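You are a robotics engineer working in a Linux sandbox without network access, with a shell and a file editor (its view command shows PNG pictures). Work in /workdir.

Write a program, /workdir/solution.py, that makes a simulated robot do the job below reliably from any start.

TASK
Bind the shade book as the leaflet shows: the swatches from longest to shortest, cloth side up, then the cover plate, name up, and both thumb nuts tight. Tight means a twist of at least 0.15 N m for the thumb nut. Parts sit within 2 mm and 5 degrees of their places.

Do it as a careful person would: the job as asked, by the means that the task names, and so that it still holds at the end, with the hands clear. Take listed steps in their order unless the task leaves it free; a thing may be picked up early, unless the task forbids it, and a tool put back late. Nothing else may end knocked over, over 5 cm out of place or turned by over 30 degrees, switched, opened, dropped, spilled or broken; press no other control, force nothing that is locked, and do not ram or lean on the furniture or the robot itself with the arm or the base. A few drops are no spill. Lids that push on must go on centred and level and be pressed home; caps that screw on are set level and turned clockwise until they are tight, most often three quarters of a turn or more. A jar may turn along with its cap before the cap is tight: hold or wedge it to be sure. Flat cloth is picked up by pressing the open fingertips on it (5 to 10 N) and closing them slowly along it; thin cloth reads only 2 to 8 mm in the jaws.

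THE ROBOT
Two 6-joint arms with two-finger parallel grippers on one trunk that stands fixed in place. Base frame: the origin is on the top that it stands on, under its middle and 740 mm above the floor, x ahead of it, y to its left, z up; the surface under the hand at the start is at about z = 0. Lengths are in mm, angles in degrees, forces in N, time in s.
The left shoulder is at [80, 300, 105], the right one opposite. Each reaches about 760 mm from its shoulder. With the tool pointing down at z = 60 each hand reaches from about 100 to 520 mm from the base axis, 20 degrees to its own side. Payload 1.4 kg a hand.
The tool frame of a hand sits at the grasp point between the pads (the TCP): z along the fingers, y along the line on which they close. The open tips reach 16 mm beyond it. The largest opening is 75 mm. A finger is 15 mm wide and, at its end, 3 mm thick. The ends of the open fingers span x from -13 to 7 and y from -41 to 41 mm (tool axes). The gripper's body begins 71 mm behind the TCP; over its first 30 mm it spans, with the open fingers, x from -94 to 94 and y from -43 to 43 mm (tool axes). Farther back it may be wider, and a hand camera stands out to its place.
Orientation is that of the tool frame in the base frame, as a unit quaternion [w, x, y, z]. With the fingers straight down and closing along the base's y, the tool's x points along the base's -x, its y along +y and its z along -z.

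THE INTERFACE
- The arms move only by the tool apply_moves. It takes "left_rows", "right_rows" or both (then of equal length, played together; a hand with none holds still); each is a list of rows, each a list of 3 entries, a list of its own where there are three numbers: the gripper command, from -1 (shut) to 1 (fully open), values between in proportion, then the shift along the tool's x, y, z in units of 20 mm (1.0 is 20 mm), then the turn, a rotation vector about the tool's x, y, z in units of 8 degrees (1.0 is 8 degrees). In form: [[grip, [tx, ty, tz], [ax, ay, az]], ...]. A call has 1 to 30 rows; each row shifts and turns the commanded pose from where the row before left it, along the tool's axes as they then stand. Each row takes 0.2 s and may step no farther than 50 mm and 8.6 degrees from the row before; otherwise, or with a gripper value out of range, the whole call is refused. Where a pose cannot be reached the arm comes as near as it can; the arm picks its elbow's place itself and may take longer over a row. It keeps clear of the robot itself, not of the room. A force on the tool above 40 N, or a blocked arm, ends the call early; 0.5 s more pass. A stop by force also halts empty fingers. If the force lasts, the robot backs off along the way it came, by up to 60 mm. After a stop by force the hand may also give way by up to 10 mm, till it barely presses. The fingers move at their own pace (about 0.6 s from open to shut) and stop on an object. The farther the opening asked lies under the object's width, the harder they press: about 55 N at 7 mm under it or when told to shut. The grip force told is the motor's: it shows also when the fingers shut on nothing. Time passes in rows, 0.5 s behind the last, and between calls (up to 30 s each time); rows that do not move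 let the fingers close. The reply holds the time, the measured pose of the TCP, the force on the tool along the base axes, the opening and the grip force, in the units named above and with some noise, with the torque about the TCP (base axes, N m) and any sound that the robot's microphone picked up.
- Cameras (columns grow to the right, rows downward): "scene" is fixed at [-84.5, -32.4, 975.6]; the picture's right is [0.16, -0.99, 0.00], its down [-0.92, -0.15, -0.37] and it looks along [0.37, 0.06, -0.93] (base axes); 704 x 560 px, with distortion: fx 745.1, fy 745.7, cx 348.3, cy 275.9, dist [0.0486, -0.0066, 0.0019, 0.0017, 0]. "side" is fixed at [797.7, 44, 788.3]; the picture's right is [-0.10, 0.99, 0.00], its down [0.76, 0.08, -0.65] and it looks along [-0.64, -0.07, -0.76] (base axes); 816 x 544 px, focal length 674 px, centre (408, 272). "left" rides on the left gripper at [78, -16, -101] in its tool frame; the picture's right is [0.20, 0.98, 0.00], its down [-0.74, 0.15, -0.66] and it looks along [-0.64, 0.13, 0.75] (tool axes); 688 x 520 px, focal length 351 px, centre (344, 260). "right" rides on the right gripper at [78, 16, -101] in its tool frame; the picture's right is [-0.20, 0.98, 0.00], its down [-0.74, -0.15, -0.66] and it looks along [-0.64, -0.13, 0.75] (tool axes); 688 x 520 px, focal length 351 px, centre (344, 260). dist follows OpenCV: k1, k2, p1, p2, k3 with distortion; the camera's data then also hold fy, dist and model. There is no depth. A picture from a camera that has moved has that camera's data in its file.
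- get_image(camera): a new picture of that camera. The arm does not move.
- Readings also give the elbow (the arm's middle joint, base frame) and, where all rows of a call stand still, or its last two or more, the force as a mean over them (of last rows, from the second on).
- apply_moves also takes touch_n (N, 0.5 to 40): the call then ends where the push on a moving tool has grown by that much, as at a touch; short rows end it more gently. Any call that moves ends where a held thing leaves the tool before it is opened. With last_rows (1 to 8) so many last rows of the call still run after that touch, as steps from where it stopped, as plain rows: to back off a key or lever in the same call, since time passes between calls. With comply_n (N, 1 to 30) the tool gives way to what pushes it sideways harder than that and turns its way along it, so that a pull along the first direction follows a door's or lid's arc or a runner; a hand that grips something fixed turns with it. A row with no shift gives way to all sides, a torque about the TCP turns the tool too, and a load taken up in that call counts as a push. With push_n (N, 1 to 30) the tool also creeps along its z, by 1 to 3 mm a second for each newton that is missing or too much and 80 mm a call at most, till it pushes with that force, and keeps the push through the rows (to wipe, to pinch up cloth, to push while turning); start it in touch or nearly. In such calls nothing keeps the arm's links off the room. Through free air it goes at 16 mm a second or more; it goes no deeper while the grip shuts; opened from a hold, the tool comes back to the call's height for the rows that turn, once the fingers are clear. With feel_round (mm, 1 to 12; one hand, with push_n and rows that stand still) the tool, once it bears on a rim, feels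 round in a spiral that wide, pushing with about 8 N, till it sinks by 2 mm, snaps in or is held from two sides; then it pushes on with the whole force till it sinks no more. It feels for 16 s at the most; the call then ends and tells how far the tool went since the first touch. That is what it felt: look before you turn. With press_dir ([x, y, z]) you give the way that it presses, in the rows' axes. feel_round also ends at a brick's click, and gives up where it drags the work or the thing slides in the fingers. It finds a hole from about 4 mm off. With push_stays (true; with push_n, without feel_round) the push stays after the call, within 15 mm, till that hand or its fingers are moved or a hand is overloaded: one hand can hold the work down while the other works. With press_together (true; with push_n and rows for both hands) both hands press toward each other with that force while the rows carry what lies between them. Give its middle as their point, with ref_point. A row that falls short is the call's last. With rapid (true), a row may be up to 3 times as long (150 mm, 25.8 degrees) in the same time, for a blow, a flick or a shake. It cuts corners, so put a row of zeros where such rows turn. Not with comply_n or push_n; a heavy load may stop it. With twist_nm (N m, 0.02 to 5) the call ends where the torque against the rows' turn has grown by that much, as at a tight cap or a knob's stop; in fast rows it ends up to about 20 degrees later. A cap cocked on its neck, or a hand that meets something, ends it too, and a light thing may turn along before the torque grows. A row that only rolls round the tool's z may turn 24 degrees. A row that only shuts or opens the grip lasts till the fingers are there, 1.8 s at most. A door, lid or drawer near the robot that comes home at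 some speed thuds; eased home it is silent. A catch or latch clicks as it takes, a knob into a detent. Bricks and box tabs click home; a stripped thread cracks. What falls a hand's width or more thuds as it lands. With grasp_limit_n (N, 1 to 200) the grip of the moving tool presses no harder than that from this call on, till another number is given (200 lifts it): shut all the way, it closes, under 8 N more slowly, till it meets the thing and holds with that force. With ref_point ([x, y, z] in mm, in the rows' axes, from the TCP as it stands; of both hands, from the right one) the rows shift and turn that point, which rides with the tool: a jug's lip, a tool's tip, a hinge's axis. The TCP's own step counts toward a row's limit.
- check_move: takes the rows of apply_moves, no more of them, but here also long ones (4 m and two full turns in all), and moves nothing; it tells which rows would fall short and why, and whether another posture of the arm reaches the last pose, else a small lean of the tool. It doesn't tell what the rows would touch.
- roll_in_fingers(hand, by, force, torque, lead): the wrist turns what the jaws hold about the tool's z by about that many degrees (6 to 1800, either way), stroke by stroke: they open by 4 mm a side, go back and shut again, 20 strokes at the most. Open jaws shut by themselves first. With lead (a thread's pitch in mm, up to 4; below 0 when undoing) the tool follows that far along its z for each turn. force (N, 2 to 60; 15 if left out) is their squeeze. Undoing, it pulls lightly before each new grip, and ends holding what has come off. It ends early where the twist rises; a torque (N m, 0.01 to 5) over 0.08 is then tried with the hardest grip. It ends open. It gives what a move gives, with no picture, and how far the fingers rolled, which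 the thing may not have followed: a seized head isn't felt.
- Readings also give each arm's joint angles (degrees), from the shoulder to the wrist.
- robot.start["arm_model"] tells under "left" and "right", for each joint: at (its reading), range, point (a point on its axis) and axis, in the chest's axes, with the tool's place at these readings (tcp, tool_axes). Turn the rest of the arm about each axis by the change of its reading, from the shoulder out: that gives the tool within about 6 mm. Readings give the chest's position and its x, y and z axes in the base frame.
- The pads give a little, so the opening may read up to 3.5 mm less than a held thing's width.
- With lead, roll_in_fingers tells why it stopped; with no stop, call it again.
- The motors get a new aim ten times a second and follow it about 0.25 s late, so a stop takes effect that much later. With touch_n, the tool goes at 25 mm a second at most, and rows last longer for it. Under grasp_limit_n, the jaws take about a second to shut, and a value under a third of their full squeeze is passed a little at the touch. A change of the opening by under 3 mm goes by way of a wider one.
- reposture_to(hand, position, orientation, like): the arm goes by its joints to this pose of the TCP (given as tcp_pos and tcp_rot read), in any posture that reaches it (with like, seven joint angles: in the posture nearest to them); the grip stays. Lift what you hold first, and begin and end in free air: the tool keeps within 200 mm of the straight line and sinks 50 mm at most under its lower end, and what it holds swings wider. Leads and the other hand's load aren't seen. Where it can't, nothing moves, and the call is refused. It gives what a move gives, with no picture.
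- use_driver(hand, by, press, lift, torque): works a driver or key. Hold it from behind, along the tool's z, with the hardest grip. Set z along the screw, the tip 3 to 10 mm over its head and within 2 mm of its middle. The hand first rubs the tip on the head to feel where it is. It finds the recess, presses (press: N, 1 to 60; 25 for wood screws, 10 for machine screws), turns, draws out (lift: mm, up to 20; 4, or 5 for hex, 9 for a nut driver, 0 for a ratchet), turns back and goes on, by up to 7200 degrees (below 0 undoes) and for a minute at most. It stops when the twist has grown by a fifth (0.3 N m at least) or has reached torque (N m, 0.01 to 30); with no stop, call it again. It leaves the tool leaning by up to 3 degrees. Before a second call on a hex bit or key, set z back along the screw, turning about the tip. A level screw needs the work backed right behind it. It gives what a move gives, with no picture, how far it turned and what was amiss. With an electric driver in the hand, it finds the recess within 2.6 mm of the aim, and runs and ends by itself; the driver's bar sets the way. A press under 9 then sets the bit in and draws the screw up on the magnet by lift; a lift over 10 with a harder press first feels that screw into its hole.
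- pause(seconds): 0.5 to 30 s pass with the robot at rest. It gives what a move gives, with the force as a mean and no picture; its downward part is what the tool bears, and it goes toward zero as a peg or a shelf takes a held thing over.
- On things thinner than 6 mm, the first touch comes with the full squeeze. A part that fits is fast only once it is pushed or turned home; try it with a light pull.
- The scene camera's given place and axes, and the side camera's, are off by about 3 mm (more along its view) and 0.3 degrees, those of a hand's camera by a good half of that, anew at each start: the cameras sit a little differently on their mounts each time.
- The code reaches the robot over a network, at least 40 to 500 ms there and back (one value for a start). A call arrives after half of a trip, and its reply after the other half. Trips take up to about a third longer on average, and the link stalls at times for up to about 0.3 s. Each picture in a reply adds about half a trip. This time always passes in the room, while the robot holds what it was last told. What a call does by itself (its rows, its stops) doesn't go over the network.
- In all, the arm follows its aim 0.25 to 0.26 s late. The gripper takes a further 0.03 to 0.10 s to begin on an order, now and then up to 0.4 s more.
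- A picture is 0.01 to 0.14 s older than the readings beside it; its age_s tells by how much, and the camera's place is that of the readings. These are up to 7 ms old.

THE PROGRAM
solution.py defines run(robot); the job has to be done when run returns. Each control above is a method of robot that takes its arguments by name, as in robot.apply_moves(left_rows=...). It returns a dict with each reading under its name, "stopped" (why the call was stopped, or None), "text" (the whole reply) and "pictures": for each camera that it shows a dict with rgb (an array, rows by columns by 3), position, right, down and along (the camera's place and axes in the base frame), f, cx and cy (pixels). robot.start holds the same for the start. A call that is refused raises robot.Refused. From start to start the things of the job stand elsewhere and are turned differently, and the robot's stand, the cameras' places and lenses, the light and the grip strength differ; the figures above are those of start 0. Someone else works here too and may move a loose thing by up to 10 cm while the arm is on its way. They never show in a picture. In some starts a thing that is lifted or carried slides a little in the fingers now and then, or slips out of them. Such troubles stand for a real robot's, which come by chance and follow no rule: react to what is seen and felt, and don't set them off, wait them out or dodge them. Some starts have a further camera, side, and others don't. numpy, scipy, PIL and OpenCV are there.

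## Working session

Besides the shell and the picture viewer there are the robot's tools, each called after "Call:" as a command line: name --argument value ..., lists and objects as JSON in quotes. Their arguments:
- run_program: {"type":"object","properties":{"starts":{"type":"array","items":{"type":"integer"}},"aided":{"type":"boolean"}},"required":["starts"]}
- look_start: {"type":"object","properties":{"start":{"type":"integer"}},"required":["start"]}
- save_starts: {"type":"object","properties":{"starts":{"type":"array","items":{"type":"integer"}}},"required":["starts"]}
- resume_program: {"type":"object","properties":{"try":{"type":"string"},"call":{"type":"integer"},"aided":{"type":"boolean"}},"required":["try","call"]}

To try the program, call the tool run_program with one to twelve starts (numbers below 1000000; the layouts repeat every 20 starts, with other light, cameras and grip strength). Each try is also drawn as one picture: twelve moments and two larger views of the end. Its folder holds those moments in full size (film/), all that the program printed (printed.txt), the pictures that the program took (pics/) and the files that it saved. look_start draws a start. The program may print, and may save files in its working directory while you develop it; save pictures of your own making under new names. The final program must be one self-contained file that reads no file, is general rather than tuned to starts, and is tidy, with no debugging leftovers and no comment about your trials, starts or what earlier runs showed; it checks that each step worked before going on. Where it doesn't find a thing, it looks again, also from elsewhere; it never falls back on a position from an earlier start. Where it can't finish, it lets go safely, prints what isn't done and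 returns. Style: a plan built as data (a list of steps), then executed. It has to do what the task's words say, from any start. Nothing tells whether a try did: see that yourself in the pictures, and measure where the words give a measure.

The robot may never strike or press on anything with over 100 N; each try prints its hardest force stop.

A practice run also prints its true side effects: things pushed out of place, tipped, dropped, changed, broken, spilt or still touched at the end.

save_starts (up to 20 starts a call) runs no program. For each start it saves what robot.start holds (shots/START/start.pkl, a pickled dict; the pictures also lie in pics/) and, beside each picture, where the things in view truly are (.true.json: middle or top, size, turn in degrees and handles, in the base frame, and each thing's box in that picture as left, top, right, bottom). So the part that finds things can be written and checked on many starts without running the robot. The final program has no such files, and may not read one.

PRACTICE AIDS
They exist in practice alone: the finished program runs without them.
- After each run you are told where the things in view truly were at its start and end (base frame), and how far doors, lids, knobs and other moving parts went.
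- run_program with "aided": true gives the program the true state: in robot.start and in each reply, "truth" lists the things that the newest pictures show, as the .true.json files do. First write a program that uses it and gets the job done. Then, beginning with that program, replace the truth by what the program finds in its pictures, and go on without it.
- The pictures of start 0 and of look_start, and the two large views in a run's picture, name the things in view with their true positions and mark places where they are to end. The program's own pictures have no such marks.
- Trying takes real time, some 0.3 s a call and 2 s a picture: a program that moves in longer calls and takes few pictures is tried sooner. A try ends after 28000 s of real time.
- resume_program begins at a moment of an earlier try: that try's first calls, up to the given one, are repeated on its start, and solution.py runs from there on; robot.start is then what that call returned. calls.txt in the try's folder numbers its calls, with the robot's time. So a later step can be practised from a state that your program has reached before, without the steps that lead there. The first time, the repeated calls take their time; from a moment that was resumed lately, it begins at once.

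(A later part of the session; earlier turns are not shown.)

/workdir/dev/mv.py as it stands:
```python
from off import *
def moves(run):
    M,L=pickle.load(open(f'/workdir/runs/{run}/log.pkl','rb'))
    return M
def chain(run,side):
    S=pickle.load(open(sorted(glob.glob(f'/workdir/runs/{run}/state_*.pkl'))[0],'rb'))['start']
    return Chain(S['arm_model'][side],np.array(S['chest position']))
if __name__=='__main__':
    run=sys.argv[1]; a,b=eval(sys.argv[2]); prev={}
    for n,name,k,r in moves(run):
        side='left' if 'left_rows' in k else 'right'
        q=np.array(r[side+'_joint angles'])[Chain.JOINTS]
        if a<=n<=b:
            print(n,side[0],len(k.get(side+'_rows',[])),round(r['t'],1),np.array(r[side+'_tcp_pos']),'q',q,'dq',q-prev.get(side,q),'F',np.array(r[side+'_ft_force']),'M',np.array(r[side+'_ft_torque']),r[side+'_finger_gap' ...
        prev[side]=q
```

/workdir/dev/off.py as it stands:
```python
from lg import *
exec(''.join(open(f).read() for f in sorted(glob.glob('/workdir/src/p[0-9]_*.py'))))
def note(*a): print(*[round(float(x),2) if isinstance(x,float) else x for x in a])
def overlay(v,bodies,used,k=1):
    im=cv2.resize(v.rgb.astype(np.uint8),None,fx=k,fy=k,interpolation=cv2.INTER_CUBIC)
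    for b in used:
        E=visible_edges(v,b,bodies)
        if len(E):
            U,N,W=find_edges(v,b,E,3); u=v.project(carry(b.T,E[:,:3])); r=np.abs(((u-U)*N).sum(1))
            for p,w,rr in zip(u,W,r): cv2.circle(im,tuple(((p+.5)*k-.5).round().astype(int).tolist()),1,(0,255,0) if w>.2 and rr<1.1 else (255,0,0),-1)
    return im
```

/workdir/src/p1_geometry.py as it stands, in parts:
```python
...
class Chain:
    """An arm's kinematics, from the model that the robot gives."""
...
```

```bash
cd /workdir; for r in runs/017*; do echo == $r; grep -B2 -A3 -E "stroke" $r/out.txt | awk '/stroke/{a=b;b=c;c=$3" "$4} /on post/{ if(c!="") print a,"|",b,"|",c,"|",$0; a=b=c="" }' | cut -c1-150; done; grep -h resync runs/017*/out.txt | cut -c1-100 | head -70
```

```text
== runs/017_start60
2191.05 0.0 | 2232.62 0.7 | 2245.91 0.7 | [533|p61|787s] on post 0.78 [-0.22  0.01 -1.07] 0.04
2514.35 0.7 | 2529.11 -0.01 | 2565.6 0.7 | [743|p79|1275s] on post 0.82 [-0.15  0.27 -1.09] 0.09
 | 2584.45 0.15 | 2622.39 0.7 | [754|p80|1293s] on post 0.87 [ 0.03 -0.38 -1.26] 0.21
== runs/017_start61
2031.74 -0.02 | 2150.73 0.26 | 2168.77 0.36 | [292|p50|638s] on post 0.88 [-0.25  0.17  0.17] 0.19
2147.5 0.1 | 2224.88 0.7 | 2237.19 0.7 | [404|p58|950s] on post 0.8 [ 0.34 -0.1  -0.27] 0.09
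== runs/017_start63
2330.94 0.7 | 2347.83 0.22 | 2371.61 0.7 | [357|p52|734s] on post 0.94 [ 0.21 -0.04 -0.6 ] 0.19
2131.43 0.01 | 2248.29 0.54 | 2264.51 0.02 | [481|p63|1078s] on post 0.84 [ 0.45 -0.1   0.18] 0.09
25.12 0.7 | 43.99 0.2 | 75.49 0.7 | [496|p64|1102s] on post 0.91 [ 0.6  -0.3  -0.84] 0.1
== runs/017_start65
2014.8 -0.03 | 2133.77 0.21 | 2171.12 0.39 | [378|p51|694s] on post 0.98 [ 0.11 -0.16  0.16] 0.15
2135.1 0.05 | 2220.29 0.7 | 2226.59 0.7 | [509|p61|1035s] on post 0.93 [ 0.31 -0.25  0.23] 0.14
== runs/017_start67
2023.18 -0.06 | 2141.78 0.18 | 2190.9 0.39 | [304|p47|642s] on post 0.91 [-0.37 -0.83 -0.04] 0.12
2125.54 0.0 | 2223.67 0.7 | 2234.77 0.7 | [437|p59|987s] on post 0.81 [ 0.43  0.04 -0.14] 0.05
== runs/017_start73
2101.67 0.07 | 2192.77 0.45 | 2209.18 0.49 | [326|p52|751s] on post 0.89 [ 0.42 -0.27 -0.19] 0.22
1990.05 0.02 | 2106.9 -0.01 | 2223.31 0.06 | [440|p60|1084s] on post 0.28 [-0.39 -0.04  0.4 ] 0.02
 | 2254.17 0.7 | 2257.12 0.7 | [450|p61|1102s] on post 0.77 [ 0.08  0.01 -0.02] 0.14
== runs/017_start74
2026.25 0.0 | 2145.24 0.16 | 2200.96 0.38 | [276|p42|581s] on post 0.93 [ 0.13 -0.43  0.31] 0.07
2217.08 0.7 | 2234.63 0.21 | 2264.91 0.7 | [417|p57|950s] on post 0.87 [ 0.04 -0.17  0.17] 0.16
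== runs/017_start75
2007.47 0.01 | 2126.53 0.13 | 2192.15 0.52 | [284|p42|664s] on post 0.9 [ 0.16 -0.45  0.28] 0.19
2217.57 -0.02 | 2251.6 0.7 | 2265.9 0.01 | [485|p55|1105s] on post 0.83 [-0.12 -0.23 -0.54] 0.05
 | 2308.42 0.7 | 2309.58 0.7 | [496|p56|1124s] on post 0.82 [ 0.02  0.03 -0.57] 0.12
== runs/017_start76
2013.62 -0.03 | 2132.18 0.23 | 2158.99 0.33 | [347|p57|798s] on post 0.94 [0.11 0.02 0.25] 0.1
2107.61 0.04 | 2214.85 0.54 | 2232.55 0.39 | [500|p72|1209s] on post 0.89 [ 0.33  0.08 -0.12] 0.1
== runs/017_start77
2081.61 -0.01 | 2199.52 0.33 | 2216.42 0.32 | [283|p47|688s] on post 0.95 [ 0.8  -0.47 -1.21] 0.07
2287.76 -0.09 | 2320.8 0.7 | 2321.73 0.7 | [443|p60|1131s] on post 0.82 [ 0.47  0.2  -0.09] 0.13
== runs/017_start78
2009.65 -0.01 | 2128.27 0.22 | 2159.0 0.35 | [293|p45|678s] on post 0.91 [ 0.23 -0.13 -0.67] 0.18
2243.83 0.05 | 2249.58 0.7 | 2257.78 0.7 | [429|p53|1048s] on post 0.75 [-0.13 -0.2   0.23] 0.05
== runs/017_start79
[48|p12|98s] resync left [ 0.12 -2.49  2.2   1.2   1.12  0.35]
[96|p24|189s] resync right [ 0.94 -1.65  0.64 -0.42  0.31  0.22]
[123|p30|238s] resync right [-0.07  0.37 -0.81 -0.09 -0.01  0.06]
[170|p42|325s] resync right [-0.12  0.22 -0.88  0.12  0.01  0.06]
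[418|p53|485s] resync right [ 0.18  0.83 -1.1   0.65  0.24  1.64]
[521|p60|767s] resync right [ 0.53 -0.1   1.11  0.31  1.91  4.31]
[546|p64|821s] resync right [ 0.37 -1.13 -1.27 -0.84  0.99 -1.36]
[600|p77|919s] resync right [ 0.1  -0.55  0.87 -0.47 -0.04 -0.07]
[682|p78|1162s] resync right [-0.13 -1.98  1.26 -1.64  1.83  4.45]
[691|p78|1177s] resync right [-0.12 -1.58  1.18 -1.07  2.15  5.16]
[699|p78|1189s] resync right [-0.14 -2.07  1.94 -2.5   1.07  4.29]
[713|p78|1216s] resync right [-0.1  -1.24  0.57 -0.28  2.03  4.15]
[722|p78|1232s] resync right [-0.17 -1.39  0.96 -1.15  1.76  4.3 ]
[731|p78|1249s] resync right [-0.18 -1.55  1.09 -1.32  2.05  5.59]
[739|p78|1266s] resync right [-2.8  -6.45  7.36 -1.8   0.69  1.98]
[755|p80|1298s] resync left [ 0.7   1.19 -1.91  1.   -1.14 -1.31]
[56|p13|110s] resync left [-0.    0.28 -1.19  0.09 -0.    0.02]
[84|p19|155s] resync left [ 0.14 -0.22 -0.89  0.21 -0.06  0.21]
[148|p34|278s] resync left [-0.25  0.06 -0.96  0.42  0.04 -0.06]
[174|p39|326s] resync right [ 0.25  0.16 -1.16  0.38  0.02  0.26]
[295|p51|649s] resync right [ 0.45  1.67 -1.55 -0.14  0.15  0.32]
[405|p58|956s] resync right [-1.84 -3.99  4.06  0.47  0.87  1.64]
[119|p26|224s] resync right [-0.12  0.21 -0.82  0.25  0.03 -0.22]
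[187|p38|330s] resync left [-0.52 -1.91  1.51 -0.41 -0.86 -0.62]
[214|p43|376s] resync right [-0.48 -1.68  1.81 -1.17 -1.16 -0.61]
[244|p50|438s] resync right [-0.11  0.02 -1.47  0.31 -0.57 -0.32]
[246|p50|443s] resync right [-0.11  0.32 -1.17  0.21 -0.07  0.18]
[323|p51|676s] resync right [ 0.02  1.31 -0.87  1.21  1.56  4.08]
[332|p51|696s] resync right [-0.15 -1.17  0.5  -1.18  2.06  6.1 ]
[341|p51|710s] resync right [-0.13 -1.44  1.72 -1.42  2.16  5.01]
[358|p52|740s] resync right [-2.02 -5.85  6.79 -1.87  0.36  1.83]
[373|p57|770s] resync right [-0.12 -0.65 -0.79 -0.11 -0.27 -0.15]
[387|p59|798s] resync right [-0.26 -0.26 -1.25  0.06 -0.5  -0.24]
[469|p60|1046s] resync right [-0.23 -1.43 -0.83  0.51  1.27  4.29]
[487|p63|1088s] resync right [-0.   -1.84  1.82 -2.24  1.    4.37]
[497|p64|1108s] resync right [-2.26 -5.34  6.08  0.11  0.38  1.89]
[10|p2|30s] resync right [ 0.16  0.24 -1.13  0.55  0.17  0.19]
[59|p13|120s] resync left [ 0.13 -0.1  -0.82  0.18 -0.14  0.14]
[94|p21|180s] resync left [ 0.01 -0.02 -0.98 -0.04  0.12  0.08]
[264|p43|402s] resync right [-0.41 -2.    1.52 -1.13  0.69 -1.02]
[393|p53|723s] resync right [ 0.64  0.05  0.23 -0.13  0.27  0.63]
[409|p57|752s] resync right [-0.1   0.21 -1.   -0.04  0.02  0.15]
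[424|p59|791s] resync left [-0.15  0.41 -0.93 -0.15  0.28  0.17]
[510|p61|1039s] resync left [ 0.89  3.05 -3.91  0.98 -1.4  -2.8 ]
[10|p2|27s] resync right [ 0.12  0.5  -1.33  0.54  0.13  0.15]
[31|p6|58s] resync right [-0.47 -1.47  1.56 -1.16 -0.87 -0.55]
[39|p8|78s] resync left [-0.02  0.12 -1.14  0.26 -0.02  0.07]
[58|p12|111s] resync left [ 0.05 -0.46 -0.9   0.25  0.12  0.05]
[97|p20|178s] resync right [-0.19 -0.05  0.1  -1.02  0.13 -0.25]
[125|p26|229s] resync right [-0.07  0.28 -1.41  0.67 -0.07  0.04]
[191|p40|351s] resync right [ 1.05 -0.34 -0.32  0.11  0.11  0.96]
[202|p42|371s] resync right [ 0.17 -0.3  -1.02  0.09  0.01 -0.2 ]
[204|p42|375s] resync right [-0.03 -0.3  -1.22 -0.11 -0.19 -0.1 ]
[207|p43|380s] resync right [-0.03 -0.46 -1.16 -0.14 -0.15 -0.18]
[223|p45|414s] resync left [ 0.05 -0.42  0.9  -0.18  0.09  0.11]
[327|p53|704s] resync right [-0.47 -0.23  0.29 -1.04 -0.23 -0.42]
[335|p55|720s] resync right [ 0.43  0.37 -0.97 -0.01  0.01  0.23]
[352|p57|749s] resync right [ 0.1  -0.08 -1.22  0.06 -0.42 -0.11]
[438|p59|994s] resync right [-2.1  -5.28  6.01 -1.41  0.83  1.56]
[115|p24|236s] resync right [-0.02  0.32 -0.8  -0.03  0.   -0.09]
[191|p41|386s] resync left [  4.32   3.36   5.08 -10.49  -0.17   0.04]
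[193|p41|388s] resync left [  4.22   3.36   5.28 -10.49  -0.17   0.14]
[222|p48|461s] resync right [-0.06 -0.19 -0.89 -0.18  0.01  0.13]
[239|p50|495s] resync right [ 0.02  0.11 -0.94 -0.11 -0.25 -0.12]
[241|p50|499s] resync right [-0.08  0.11 -1.04  0.09 -0.15 -0.02]
[320|p51|742s] resync right [-0.73  2.89 -4.86  5.43 -0.55 -2.01]
[430|p59|1056s] resync right [ 0.13  1.7  -2.63  2.95  0.91  4.6 ]
[436|p59|1074s] resync right [-2.36 -6.52  7.26 -0.34 -0.5   0.67]
[451|p61|1108s] resync right [-2.36 -6.22  7.46 -2.34  0.19  2.37]
[2|p-1|4s] resync left [-0.21 -1.63  1.78 -1.14  0.4  -0.2 ]
```

```bash
cd /workdir; for r in runs/017*; do echo == $r $(grep -c "CHECK " $r/out.txt); grep -E "TROUBLE|CRASH|Traceback|UNSURE|TEXT" $r/out.txt | cut -c1-170; done; grep -v "CHECK " runs/017_start79/out.txt | tail -32 | cut -c1-200
```

```text
== runs/017_start60 207
[47|p12|94s] TROUBLE bind ('green',) stopped in row 9 (left hand): the held thing left the tool; the commanded pose is now the measured one
[417|p53|480s] TROUBLE fasten ('far',) stopped in row 9 (right hand): the held thing left the tool; the commanded pose is now the measured one
[544|p64|815s] TROUBLE fasten ('near',) the nut slipped from the fingers
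[545|p64|816s] TROUBLE clearing stopped in row 1 (right hand): the held thing left the tool; the commanded pose is now the measured one
[738|p78|1260s] TROUBLE fasten ('near',) the near nut does not get tight
== runs/017_start61 0
== runs/017_start63 0
[474|p60|1056s] TROUBLE fasten ('near',) the fingers find no nut on the near post
== runs/017_start65 84
[171|p39|324s]   look r UNSURE [ 185.8 -248.7   69.5] d [-0.5  1.8 -0.2] [ 0.3  0.  -0.3] sd [1.18 0.38 1.09] boa17/32
[218|p40|361s]   look r UNSURE [ 153.4 -264.6   53.4] d [-0.  0. -0.] [ 0. -0. -0.] sd [1.25 1.42 1.23] boa0/20
[222|p41|368s]   look r UNSURE [ 147.9 -262.5   33.2] d [-0.  0.  0.] [ 0. -0. -0.] sd [1.29 1.52 1.22] boa0/14 held 0.8 [-10.2  -0.8  11.5] -35.7 gap 22.7
== runs/017_start67 0
== runs/017_start73 2
[202|p43|416s]   look r UNSURE [ 153.2 -320.6   54.3] d [-0.1  0.3 -0.2] [ 0. -0. -0.] sd [1.18 0.62 0.96] boa3/21
[206|p44|423s]   look r UNSURE [ 136.9 -314.7   38.9] d [0. 0. 0.] [0. 0. 0.] sd [1.23 1.36 1.15] boa0/15 held 0.9 [-10.   -0.4  14.3] -34.4 gap 22.1
[435|p59|1069s] TROUBLE fasten ('near',) stopped in row 13 (right hand): the held thing left the tool; the commanded pose is now the measured one
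== runs/017_start74 0
== runs/017_start75 51
[480|p54|1089s] TROUBLE fasten ('near',) stopped in row 14 (right hand): the held thing left the tool; the commanded pose is now the measured one
== runs/017_start76 9
== runs/017_start77 0
[301|p51|740s]   look r UNSURE [ 156.1 -328.8   37.6] d [ 0.3  0.4 -0.1] [0. 0. 0.] sd [0.27 0.56 0.82] boa17/17 held 0.77 [-2.8 -0.  13.6] -21.5 gap 23.8
== runs/017_start78 0
[185|p38|372s]   look r UNSURE [ 190.1 -390.    77.7] d [-0.1  0.6 -0.1] [ 0. -0. -0.] sd [1.24 0.4  1.09] boa5/17
== runs/017_start79 3209
[2848|p73|1696s] TROUBLE fasten ('far',) the nut does not come to stand upright
[2488|p66|1500s] closing [-1.15 -0.79 -0.8 ]
[2491|p67|1503s]   look r  [253.  -27.9  40.8] d [ 0.4 -0.3 -1. ] [-0.  0. -0.] sd [0.07 0.13 0.19] boa102/115 blu11/15 held 0.95 [-4.7 -0.1 11. ] 6.5 gap 23.1
[2492|p67|1509s] resync right [-0.2   0.41 -0.91  0.11 -0.11  0.04]
[2495|p68|1513s]   look r  [254.8 -24.6  50.2] d [-0.7  0.3  0.4] [-0.  -0.1  0.1] sd [0.08 0.22 0.19] boa119/152 blu18/23 pin9/9 held 0.99 [-4.6 -0.2 11. ] 6.2 gap 23.1
[2496|p68|1516s] set down [257.49 -20.7   18.49] 0.56
[2499|p69|1518s]   look r  [253.6 -26.3  58.7] d [-0.1  0.1 -0.7] [-0.  0.  0.] sd [0.09 0.19 0.2 ] boa123/166 blu12/16 yel16/16 pin16/16
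[2499|p69|1518s] nut 0.93 [256.68 -22.01  19.86] 0.09 85.23
[2836|p69|1518s] grasp 102.09 right [255.48 -24.1   30.19] lean 5.0 heading 60.0 bank 0.0 pinch [-1.5  0.  10.5] 42.0 own 118.06779440992392 free 4.066753777990529 hover [ -0.   0. -32.]
[2838|p70|1678s]   look r  [254.2 -29.   61.2] d [ 1.3 -0.4  0.3] [ 0.  -0.1 -0.2] sd [0.09 0.25 0.21] boa129/155 yel19/19 pin14/14
[2838|p70|1678s] nut 0.92 [256.4  -21.71  19.87] 0.08 89.79
[2839|p70|1682s] closing [-0.08  0.8  -1.23]
[2842|p71|1685s]   look r  [255.2 -27.1  39.5] d [ 0.4 -0.2 -0.6] [ 0. -0. -0.] sd [0.07 0.15 0.18] boa101/112 blu11/16 held 0.8 [-1.9  0.1  9.1] 5.5 gap 23.5
[2844|p72|1691s]   look r  [255.9 -22.6  50.2] d [-0.8  0.7  0.3] [ 0.  -0.   0.2] sd [0.08 0.19 0.2 ] boa109/138 blu16/23 held 0.85 [-2.   0.1  9.1] 5.6 gap 23.5
[2845|p72|1694s] set down [257.22 -20.15  19.77] 0.56
[2848|p73|1696s]   look r  [253.9 -25.4  57.4] d [-0.2  0.2 -0.6] [-0.  -0.   0.1] sd [0.09 0.22 0.19] boa121/148 blu12/15 yel14/14 pin12/13
[2848|p73|1696s] nut 0.97 [257.32 -20.67  19.84] 0.09 81.74
[2848|p73|1696s] TROUBLE fasten ('far',) the nut does not come to stand upright
[2849|p73|1702s] CHECKPOINT 2849 clear
[2849|p73|1702s] sweeps far [('left', 15, 120), ('left', 20, 120), ('left', 25, 120), ('left', 30, 120)]
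[2850|p74|1702s] nut spot [257.86 -20.75  20.  ] 425.99
[2850|p74|1702s] nut spot [ 314.19 -257.74    9.  ] 356.09
[2853|p75|1712s]   look r  [246.8 -35.4  90.3] d [ 0.3 -0.5  0.3] [-0.1  0.2 -0. ] sd [0.11 0.17 0.21] boa193/243 pos35/46 blu10/10 gre10/10 bla12/23 yel23/23 pin23/23 tea20/23 cov25/25
[2853|p75|1712s] nut 0.97 [257.11 -20.49  20.02] 0.03 104.99
[3193|p75|1712s] grasp 102.05 right [255.91 -22.58  30.35] lean 5.0 heading 60.0 bank 0.0 pinch [-1.5  0.  10.5] 42.0 own 117.71509664323295 free 4.224355341761958 hover [  0.   0. -32.]
[3195|p76|1875s]   look r  [255.4 -26.9  62.6] d [ 1.1 -0.2  0.1] [-0.  -0.1 -0.2] sd [0.09 0.26 0.21] boa134/160 blu6/10 yel22/22 pin16/16
[3195|p76|1875s] nut 0.93 [257.1  -20.48  19.89] 0.09 62.21
[3196|p76|1880s] closing [-1.06  0.65 -1.72]
[3199|p77|1882s]   look r  [255.3 -26.4  39.2] d [ 0.  -0.3 -0.9] [ 0. -0. -0.] sd [0.07 0.13 0.18] boa97/110 blu11/16 held 0.78 [-3.   0.1  8.5] 5.4 gap 23.8
[3201|p78|1888s]   look r  [257.5 -21.   48. ] d [0.  0.7 0.4] [ 0.1 -0.1  0.2] sd [0.08 0.23 0.21] boa105/129 blu14/23 held 0.9 [-3.1  0.1  8.5] 5.5 gap 23.8
[3202|p78|1890s] set down [257.49 -20.63  19.53] 0.66
[3205|p79|1893s]   look r  [254.7 -25.5  57.3] d [-0.1  0.2 -0.6] [-0. -0. -0.] sd [0.09 0.18 0.19] boa119/150 blu11/15 yel14/14 pin13/13
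[3205|p79|1893s] nut 0.96 [257.22 -21.51  19.89] 0.07 58.1
```

```bash
cd /workdir; cat > dev/st.py <<'E'
from mv import *
run=sys.argv[1]; a,b=eval(sys.argv[2]); prev={}
for n,name,k,r in moves(run):
    side=k.get('hand') or ('left' if 'left_rows' in k else 'right')
    q=np.array(r[side+'_joint angles'])[Chain.JOINTS]
    if a<=n<=b: print(n,side[0],len(k.get(side+'_rows',[])),'dq',(q-prev.get(side,q)).round(1),'F',np.array(r[side+'_ft_force']).round(),'M',np.array(r[side+'_ft_torque']),r[side+'_finger_gap'],(r['stopped'] or '')[11:60].replace('(right hand): ','').replace('(left hand): ',''))
    prev[side]=q
E
cd dev; python3 st.py 017_start77 "(418,442)"; grep stroke ../runs/017_start77/out.txt | tail -6 | cut -c1-170; python3 st.py 017_start63 "(470,495)"
```

```text
418 r 2 dq [-0.2 -0.5  0.8 -0.6 -1.  -1.4] F [5. 5. 1.] M [-0.06  0.02 -0.02] 42.1 
419 r 18 dq [  -0.8    0.6   -1.5    3.1  -24.3 -107.9] F [-4. -3. -1.] M [ 0.03 -0.02 -0.05] 42.1 
420 r 2 dq [ 0.  -0.5  0.5 -0.8  0.3 -0.1] F [7. 5. 4.] M [-0.21  0.65  0.09] 23.7 
421 r 6 dq [ 0.1 -1.1  1.9 -4.8  2.6 18.2] F [4. 4. 2.] M [-0.03  0.06  0.4 ] 22.2 
422 r 0 dq [ 0.1  0.1  0.  -0.1 -0.2  0.1] F [0. 0. 0.] M [0.01 0.01 0.05] 22.2 
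423 r 2 dq [-0.3  0.   0.1  0.3  0.  -0.3] F [-4. -2. -0.] M [ 0.03 -0.04 -0.06] 42.0 
424 r 6 dq [ -0.2   0.8  -1.5   4.4  -2.4 -16.9] F [-5. -3. -2.] M [ 0.02 -0.05 -0.04] 42.0 
425 r 2 dq [ 0.1  0.1 -0.3  0.   0.3  0. ] F [7. 5. 3.] M [-0.19  0.54  0.05] 23.6 
426 r 20 dq [ 0.3 -2.3  3.8 -6.   5.3 26.4] F [-1. -1. -1.] M [ 0.08  0.07 -0.16] 21.9 row 5 the torque grew by the amount
427 r 2 dq [-0.2  0.4 -0.3  0.  -0.8 -1.4] F [-5. -4. -1.] M [-0.04 -0.02 -0.04] 41.9 
428 r 7 dq [  0.    2.2  -3.5   6.   -4.9 -26.3] F [-4. -3. -2.] M [-0.03 -0.06 -0.06] 41.9 
429 r 2 dq [ 0.1 -0.1 -0.1  0.1  0.2  0. ] F [4. 3. 1.] M [-0.04  0.05  0.  ] 23.6 
430 r 6 dq [ 0.2 -1.5  2.5 -5.3  2.8 18.2] F [5. 5. 3.] M [0.02 0.08 0.37] 23.1 
431 r 0 dq [ 0.1  0.1  0.  -0.1 -0.2  0.1] F [ 0. -0. -0.] M [0.   0.   0.01] 22.6 
432 r 2 dq [-0.4  0.   0.1  0.6 -0.1 -0.3] F [-4. -3. -2.] M [ 0.02 -0.06 -0.04] 41.9 
433 r 6 dq [ -0.1   1.8  -2.8   5.   -2.4 -16.7] F [-6. -3. -2.] M [ 0.   -0.07 -0.1 ] 41.9 
434 r 2 dq [ 0.  -0.4  0.4 -0.4  0.2  0.2] F [7. 4. 4.] M [-0.17  0.69  0.1 ] 23.8 
435 r 20 dq [ 0.6 -2.6  4.4 -9.1  6.3 33.6] F [-2. -1.  1.] M [ 0.11  0.02 -0.44] 22.1 row 7 the torque grew by the amount
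436 r 2 dq [-0.2  0.9 -1.4  2.3 -0.9 -4.3] F [-6. -4. -2.] M [ 0.   -0.05 -0.04] 42.1 
437 r 8 dq [ -0.2   2.6  -4.1   8.4  -6.1 -33.4] F [-6. -3. -2.] M [ 0.01 -0.02 -0.08] 42.1 
438 r 2 dq [ 0.   0.  -0.3  0.1  0.2  0. ] F [4. 5. 2.] M [-0.05 -0.22  0.03] 23.0 
439 r 0 dq [ 0.1  0.1  0.1  0.  -0.1  0. ] F [-0. -0. -0.] M [ 0.01 -0.04  0.08] 23.0 
440 r 7 dq [ 0.  -1.4  2.2 -3.1  0.7  5.3] F [-5. -2. -2.] M [ 0.07 -0.17 -0.49] 23.0 row 4 the torque grew by the amount
441 r 1 dq [ 0.1  0.1 -0.5  1.4 -0.2 -2.9] F [-4. -3. -1.] M [ 0.06 -0.04 -0.06] 43.2 
442 r 4 dq [-0.1  0.4 -9.4  9.7 -0.1 -3. ] F [-5. -3. -4.] M [ 0.02 -0.03 -0.01] 43.2 
[417|p59|1082s] stroke 2229.13 0.7 [ 0.06  0.03 -0.08] 22.2 [ 0.77 -0.13 -0.23] [ 1.5  -1.32  5.06] [0. 0. 0. 0. 0. 0.]
[422|p59|1094s] stroke 2245.59 -0.05 [0.01 0.01 0.05] 22.2 [0.51 4.28 3.16] [ 2.35 -1.5   3.81] [0. 0. 0. 0. 0. 0.]
[426|p59|1102s] stroke 2271.58 0.7 [ 0.08  0.07 -0.16] 21.9 [-1.84 -4.03  3.33] [ 2.73 -0.72  2.34] [0. 0. 0. 0. 0. 0.]
[431|p59|1111s] stroke 2287.76 -0.09 [0.   0.   0.01] 22.6 [0.5  3.95 2.14] [ 2.71 -0.87  1.54] [0. 0. 0. 0. 0. 0.]
[435|p59|1120s] stroke 2320.8 0.7 [ 0.11  0.02 -0.44] 22.1 [2.12 3.65 1.01] [ 2.46 -0.25  1.28] [0. 0. 0. 0. 0. 0.]
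[440|p59|1128s] stroke 2321.73 0.7 [ 0.07 -0.17 -0.49] 23.0 [-0.52  1.27  0.47] [ 2.8  -0.48  1.35] [0. 0. 0. 0. 0. 0.]
470 r 0 dq [ 0.   0.   0.1 -0.2 -0.2  0.1] F [ 0. -1. -0.] M [0.09 0.06 0.1 ] 21.9 
471 r 2 dq [-0.1  0.1 -2.1  2.1 -0.3 -0.5] F [-6. -4. -2.] M [ 0.03 -0.05 -0.03] 42.4 
472 r 6 dq [  0.    1.4  -2.    4.6  -2.5 -16.1] F [-6. -4. -2.] M [-0.03 -0.08 -0.04] 42.4 
473 r 2 dq [-0.1 -0.3 -0.2 -0.3  0.  -0.2] F [6. 4. 5.] M [-0.03  0.07  0.07] 0.0 
474 r 19 dq [  0.4   0.2   0.    0.2  26.5 117.5] F [-4. -5. -1.] M [0.01 0.   0.04] 0.0 
475 r 22 dq [-73.7 -24.9  19.7   4.4 -13.  -60. ] F [ 4. -2.  3.] M [-0.03  0.05 -0.05] 0.0 
477 r 30 dq [ 73.5  18.8 -20.7  -4.3  -0.4   2.2] F [-1. -2. -2.] M [-0.06  0.01 -0.06] 75.1 
478 r 2 dq [ 0.2  0.1  0.1 -0.1 -0.2  0. ] F [-2. -2. -2.] M [0.08 0.03 0.02] 75.1 
480 r 27 dq [ -0.3   6.4  -4.    5.  -12.6 -59.3] F [-1. -2. -1.] M [-0.02 -0.01  0.01] 42.0 
482 r 6 dq [ 0.  -0.4  7.2 -7.  -0.1  0. ] F [6. 5. 1.] M [-0.04  0.03 -0.06] 42.0 
483 r 2 dq [ 0.   0.   0.  -0.2  0.2  0. ] F [4. 3. 0.] M [ 0.05 -0.06 -0.02] 23.4 
484 r 20 dq [ 0.2 -1.9  3.4 -5.7  4.9 25.2] F [-2. -1.  1.] M [ 0.03 -0.01 -0.37] 22.2 row 6 the torque grew by the amount
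485 r 2 dq [-0.1  0.  -0.4  0.5 -1.5 -3.6] F [-5. -4. -3.] M [ 0.04  0.   -0.04] 42.2 
486 r 7 dq [ -0.1   2.3  -4.    7.2  -4.3 -25.2] F [-5. -3. -3.] M [ 0.01 -0.03 -0.07] 42.2 
487 r 2 dq [ 0.  -0.1 -0.2 -0.4  0.4 -0.2] F [4. 4. 2.] M [ 0.03 -0.04  0.04] 23.7 
488 r 0 dq [ 0.1  0.   0.1  0.  -0.1  0. ] F [-0. -0.  0.] M [0.02 0.   0.05] 23.7 
489 r 7 dq [ 0.  -1.9  3.  -6.5  3.3 22.9] F [4. 4. 1.] M [0.02 0.08 0.28] 22.5 
490 r 2 dq [-0.1  0.1  0.2  0.4  0.2  0.3] F [-6. -4. -1.] M [ 0.   -0.03 -0.05] 41.8 
491 r 6 dq [  0.    1.8  -2.5   5.   -3.5 -19.5] F [-5. -4. -2.] M [ 0.01 -0.06 -0.08] 41.8 
492 r 2 dq [ 0.  -0.1 -0.2 -0.1  0.3  0. ] F [5. 4. 2.] M [-0.02  0.07  0.06] 23.8 
493 r 9 dq [ 0.2 -2.2  3.9 -8.   5.5 31.8] F [-2. -0.  0.] M [ 0.01  0.04 -0.23] 22.3 row 7 the torque grew by the amount
494 r 1 dq [ 0.   0.   0.   0.1 -0.1 -1.7] F [-0. -0. -0.] M [ 0.03 -0.01 -0.06] 42.1 
495 r 4 dq [-0.1 -0.1 -7.2  7.8  0.  -2.4] F [-2. -1. -2.] M [ 0.02 -0.04 -0.06] 42.1 
```

```bash
cd /workdir; grep -v "CHECK " runs/017_start73/out.txt | awk '/bind., .cover/{f=1} f' | grep -v stroke | cut -c1-175 | head -42; echo; grep -v "CHECK " runs/017_start60/out.txt | sed -n '/^\[44|/,/^\[85|/p' | cut -c1-175
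```

```text
[187|p40|368s] CHECKPOINT 187 ('bind', 'cover')
[187|p40|368s] sweeps far [('right', 15, 120), ('right', 20, 120), ('right', 25, 120), ('right', 30, 120), ('left', 25, 120), ('left', 30, 120)]
[189|p41|374s] nut spot [ 141.24 -317.97    9.  ] 440.0
[189|p41|374s] nut spot [ 152.24 -166.44    9.  ] 364.11
[191|p41|386s] resync left [  4.32   3.36   5.08 -10.49  -0.17   0.04]
[193|p41|388s] resync left [  4.22   3.36   5.28 -10.49  -0.17   0.14]
[195|p42|389s]   look l  [ 175.6 -248.6  103.5] d [ 0.7  2.  -2.9] [ 0.4 -0.  -0.1] sd [0.21 0.42 0.32] boa145/161
[195|p42|389s] nut 1.0 [ 140.89 -318.2     8.83] 0.03 -88.76
[198|p42|389s] grasp 163.45 right [ 143.4  -316.15   23.99] lean -22.0 heading -45.0 bank -12.0 pinch [-5.5  0.  14.5] 42.0 own 13.975616723557316 free 2.02765607900297 hover 
[202|p43|416s]   look r UNSURE [ 153.2 -320.6   54.3] d [-0.1  0.3 -0.2] [ 0. -0. -0.] sd [1.18 0.62 0.96] boa3/21
[202|p43|416s] nut 0.92 [ 137.04 -317.61    9.12] 0.09 67.48
[203|p43|420s] closing [-2.26  0.93 -0.25]
[206|p44|423s]   look r UNSURE [ 136.9 -314.7   38.9] d [0. 0. 0.] [0. 0. 0.] sd [1.23 1.36 1.15] boa0/15 held 0.9 [-10.   -0.4  14.3] -34.4 gap 22.1
[208|p45|431s]   look r  [ 263.6 -124.3   57.2] d [ 2.9  0.1 -0.4] [ 0.2 -0.4  0. ] sd [0.2  0.14 0.22] boa61/67 red11/11 gre12/14 bla19/21 yel18/19 pin13/13 held 0.91 [-9.9 -
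[210|p45|435s] set down [ 261.53 -124.59   17.83] 1.04
[213|p46|438s]   look r  [ 260.9 -124.5   67.8] d [ 1.  -0.1 -0.6] [ 0.  -0.1 -0. ] sd [0.2  0.14 0.21] boa62/68 blu11/11 red13/13 gre15/18 bla22/23 yel20/21 pin15/15
[213|p46|438s] nut 0.98 [ 259.7  -123.07   19.83] 0.07 61.4
[214|p46|438s] grasp 1.87 right [ 256.76 -126.02   29.58] lean 15.0 heading 45.0 bank 0.0 pinch [-1.5  0.  10.5] 42.0 own 75.17701630732834 free 2.958567081997405 hover [  0. 
[217|p47|448s]   look r  [ 247.2 -136.3   57.3] d [-0.6 -1.8 -0.7] [-0.1  0.1 -0.1] sd [0.1  0.13 0.19] boa137/188 blu18/23 pin12/12 tea21/23
[217|p47|448s] nut 0.98 [ 260.09 -122.91   20.09] 0.05 -110.27
[218|p47|451s] closing [-2.73  0.39 -1.28]
[221|p48|454s]   look r  [ 253.4 -130.    43. ] d [-0.3 -0.8 -0.1] [-0.1 -0.  -0.1] sd [0.09 0.14 0.14] boa145/198 blu22/23 red16/20 tea10/10 held 0.97 [-4.1 -0.   9.4] 14.5 g
[222|p48|461s] resync right [-0.06 -0.19 -0.89 -0.18  0.01  0.13]
[225|p49|466s]   look r  [435.9 -26.5  87.7] d [-0.6  0.3 -0.1] [-0.1 -0.   0. ] sd [0.21 0.15 0.21] boa124/179 pos28/46 cov23/23 held 0.9 [-4.1 -0.1  9.4] 14.5 gap 22.1
[225|p49|466s] hover [ 2.71  1.52 -0.  ] 14.52 [-0.54  0.65 36.11]
[229|p50|471s]   look r  [438.9 -24.6  87.9] d [0.1 0.2 0.3] [-0. -0.  0.] sd [0.18 0.14 0.19] boa132/180 pos28/46 cov26/26 held 0.86 [-4.1 -0.1  9.4] 14.5 gap 22.1
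[229|p50|471s] hover [-0.43 -0.44 -0.  ] 14.83 [-0.3  -0.16 36.09]
[233|p50|478s] in [ 0.06  0.21 -4.35] [-0.99  2.03 36.14]
[235|p50|483s] started [-0.04 -0.55  3.67]
[239|p50|495s] resync right [ 0.02  0.11 -0.94 -0.11 -0.25 -0.12]
[241|p50|499s] resync right [-0.08  0.11 -1.04  0.09 -0.15 -0.02]
[243|p51|500s]   look r  [441.7 -27.1  94.5] d [ 1.  -0.8  0.7] [ 0.  -0.2  0.1] sd [0.11 0.18 0.13] boa165/187 pos14/39 bla9/11 yel16/21 pin20/21 tea22/22 cov31/32
[243|p51|500s] book [-0.22  0.06  0.  ] 0.23
[243|p51|500s] on post 0.88 [-0.05 -0.16  5.45] 0.04
[320|p51|742s] resync right [-0.73  2.89 -4.86  5.43 -0.55 -2.01]
[326|p52|751s]   look r  [442.4 -22.8  96.5] d [-0.9  0.1  1.7] [-0.2 -0.2 -0. ] sd [0.19 0.18 0.13] boa157/239 pos8/23 pin9/13 tea16/17 cov17/32
[326|p52|751s] book [ 0.36 -0.32  0.  ] 0.21
[326|p52|751s] on post 0.89 [ 0.42 -0.27 -0.19] 0.22
[326|p52|751s] CHECKPOINT 326 ('fasten', 'far')
[326|p52|751s] sweeps near [('right', 15, 120), ('right', 20, 120), ('right', 25, 120), ('right', 30, 120), ('left', 15, 120), ('left', 20, 120), ('left', 25, 120), ('left', 3
[328|p53|757s] nut spot [ 152.23 -166.46    9.  ] 366.79
[331|p54|766s]   look r  [ 152.3 -167.4   80.5] d [ 0.5  0.3 -0.3] [ 0.1 -0.3 -0.1] sd [0.19 0.4  0.49] boa117/122 blu17/20 red10/13

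[44|p12|88s]   look l  [356.3 130.7  56.6] d [-0.6 -0.4 -0. ] [ 0.1 -0.1 -0.1] sd [0.08 0.06 0.07] boa52/71 pos46/50 red43/59 gre127/129 bla69/81
[45|p12|90s] closing [-0.95 -0.2  -2.87]
[47|p12|94s] STOP apply_moves stopped in row 9 (left hand): the held thing left the tool; the commanded pose is now the measured one
[47|p12|94s] TROUBLE bind ('green',) stopped in row 9 (left hand): the held thing left the tool; the commanded pose is now the measured one
[48|p12|98s] resync left [ 0.12 -2.49  2.2   1.2   1.12  0.35]
[49|p12|99s] CHECKPOINT 49 clear
[50|p13|99s] spot green [373.93 129.06  22.86] [0.51 0.43 0.27] 2
[52|p14|108s]   look l  [313.4 142.9  95.2] d [-0.7  0.7 -0.9] [0.2 0.1 0. ] sd [0.2  0.13 0.11] boa44/45 pos8/9 red45/68 bla131/137 yel37/39
[52|p14|108s] inspect 0.99 142.19 [372.93 129.5   24.16] [-0.08  0.39  0.03]
[52|p14|108s] grasp -1.98 left (-8.0, 14) 0.0 (75.0, True, 3.5, 0.0)
[54|p15|114s]   look l  [365.6 132.4  58.3] d [-0.  -0.3  0.7] [0.  0.1 0.1] sd [0.1  0.1  0.08] boa53/74 pos27/33 red49/54 bla73/80
[55|p15|116s] closing [ 0.9   0.97 -1.7 ]
[58|p16|123s]   look l  [359.6  33.5  78.6] d [0.8 0.8 0. ] [ 0.  -0.1  0.1] sd [0.16 0.18 0.13] boa53/54 bla87/98 yel114/118 held 0.9 [-5.7  0.2  7.7] 13.7 gap 55.0
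[58|p16|123s] hover [ 1.87 -4.08 -0.4 ] 11.94 [1.81 0.19 1.06]
[60|p17|126s]   look l  [359.9  31.6  77.3] d [-0.7 -0.8  0.2] [ 0.  -0.1 -0.1] sd [0.16 0.19 0.14] boa53/54 bla64/73 yel113/120 held 0.92 [-5.7  0.2  7.8] 13.6 gap 55.0
[60|p17|126s] hover [ 1.27 -1.62  0.17] 10.69 [-0.65 -1.41 -0.16]
[65|p18|132s]   look l  [361.9  30.4  77.5] d [-0.1  0.   0.2] [ 0. -0. -0.] sd [0.16 0.18 0.13] boa54/55 bla61/68 yel113/119 held 0.96 [-5.7  0.2  7.7] 13.6 gap 55.0
[65|p18|132s] hover [-0.71 -0.48  0.03] 10.93 [-0.92 -1.89  0.15]
[67|p18|136s] in [ -0.89  -0.04 -10.05] [1.14 0.53 0.05]
[68|p18|137s] down [-0.51  0.65  5.63] [0.41 0.08 0.21]
[71|p19|140s]   look l  [360.   31.3  94.7] d [ 0.3 -0.5 -0.6] [ 0.1 -0.   0.1] sd [0.13 0.11 0.1 ] boa77/78 pos48/50 bla88/99 yel107/116
[71|p19|140s] placed 0.99 [-0.78  0.12  0.5 ] [0.16 0.16 0.13]
[71|p19|140s] book [-0.53  0.34  0.  ] -0.04
[71|p19|140s] CHECKPOINT 71 ('bind', 'green')
[71|p19|140s] grasp -3.8 left (-8.0, 14) 0.0 (75.0, True, 3.5, 0.0)
[73|p20|146s]   look l  [392.3 220.2  57.7] d [-0.1 -0.4  0.5] [-0.2 -0.  -0.1] sd [0.17 0.07 0.17] boa74/94 bla119/127
[74|p20|149s] closing [ 0.88 -0.06 -1.89]
[77|p21|156s]   look l  [359.4  33.2  78. ] d [ 0.5  0.7 -0.1] [ 0.  -0.1  0.1] sd [0.24 0.2  0.24] boa77/94 yel114/118 held 0.87 [-7.7  0.   6.1] 13.7 gap 54.9
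[77|p21|156s] hover [-0.23 -3.72 -0.09] 12.89 [1.34 0.38 0.36]
[79|p22|160s]   look l  [358.8  32.2  75.9] d [ 0.3  0.5 -0.2] [ 0.  -0.1  0. ] sd [0.24 0.19 0.21] boa74/92 yel115/120 held 0.87 [-7.2  0.3  5.6] 14.0 gap 54.9
[79|p22|160s] hover [ 0.59 -2.16 -0.07] 11.47 [-0.64 -1.18  0.34]
[85|p23|166s]   look l  [359.1  29.8  76. ] d [-0.8 -1.2  0.4] [ 0.  -0.  -0.1] sd [0.2  0.17 0.19] boa79/93 yel114/120 held 0.9 [-7.5  0.1  5.9] 13.7 gap 54.9
```

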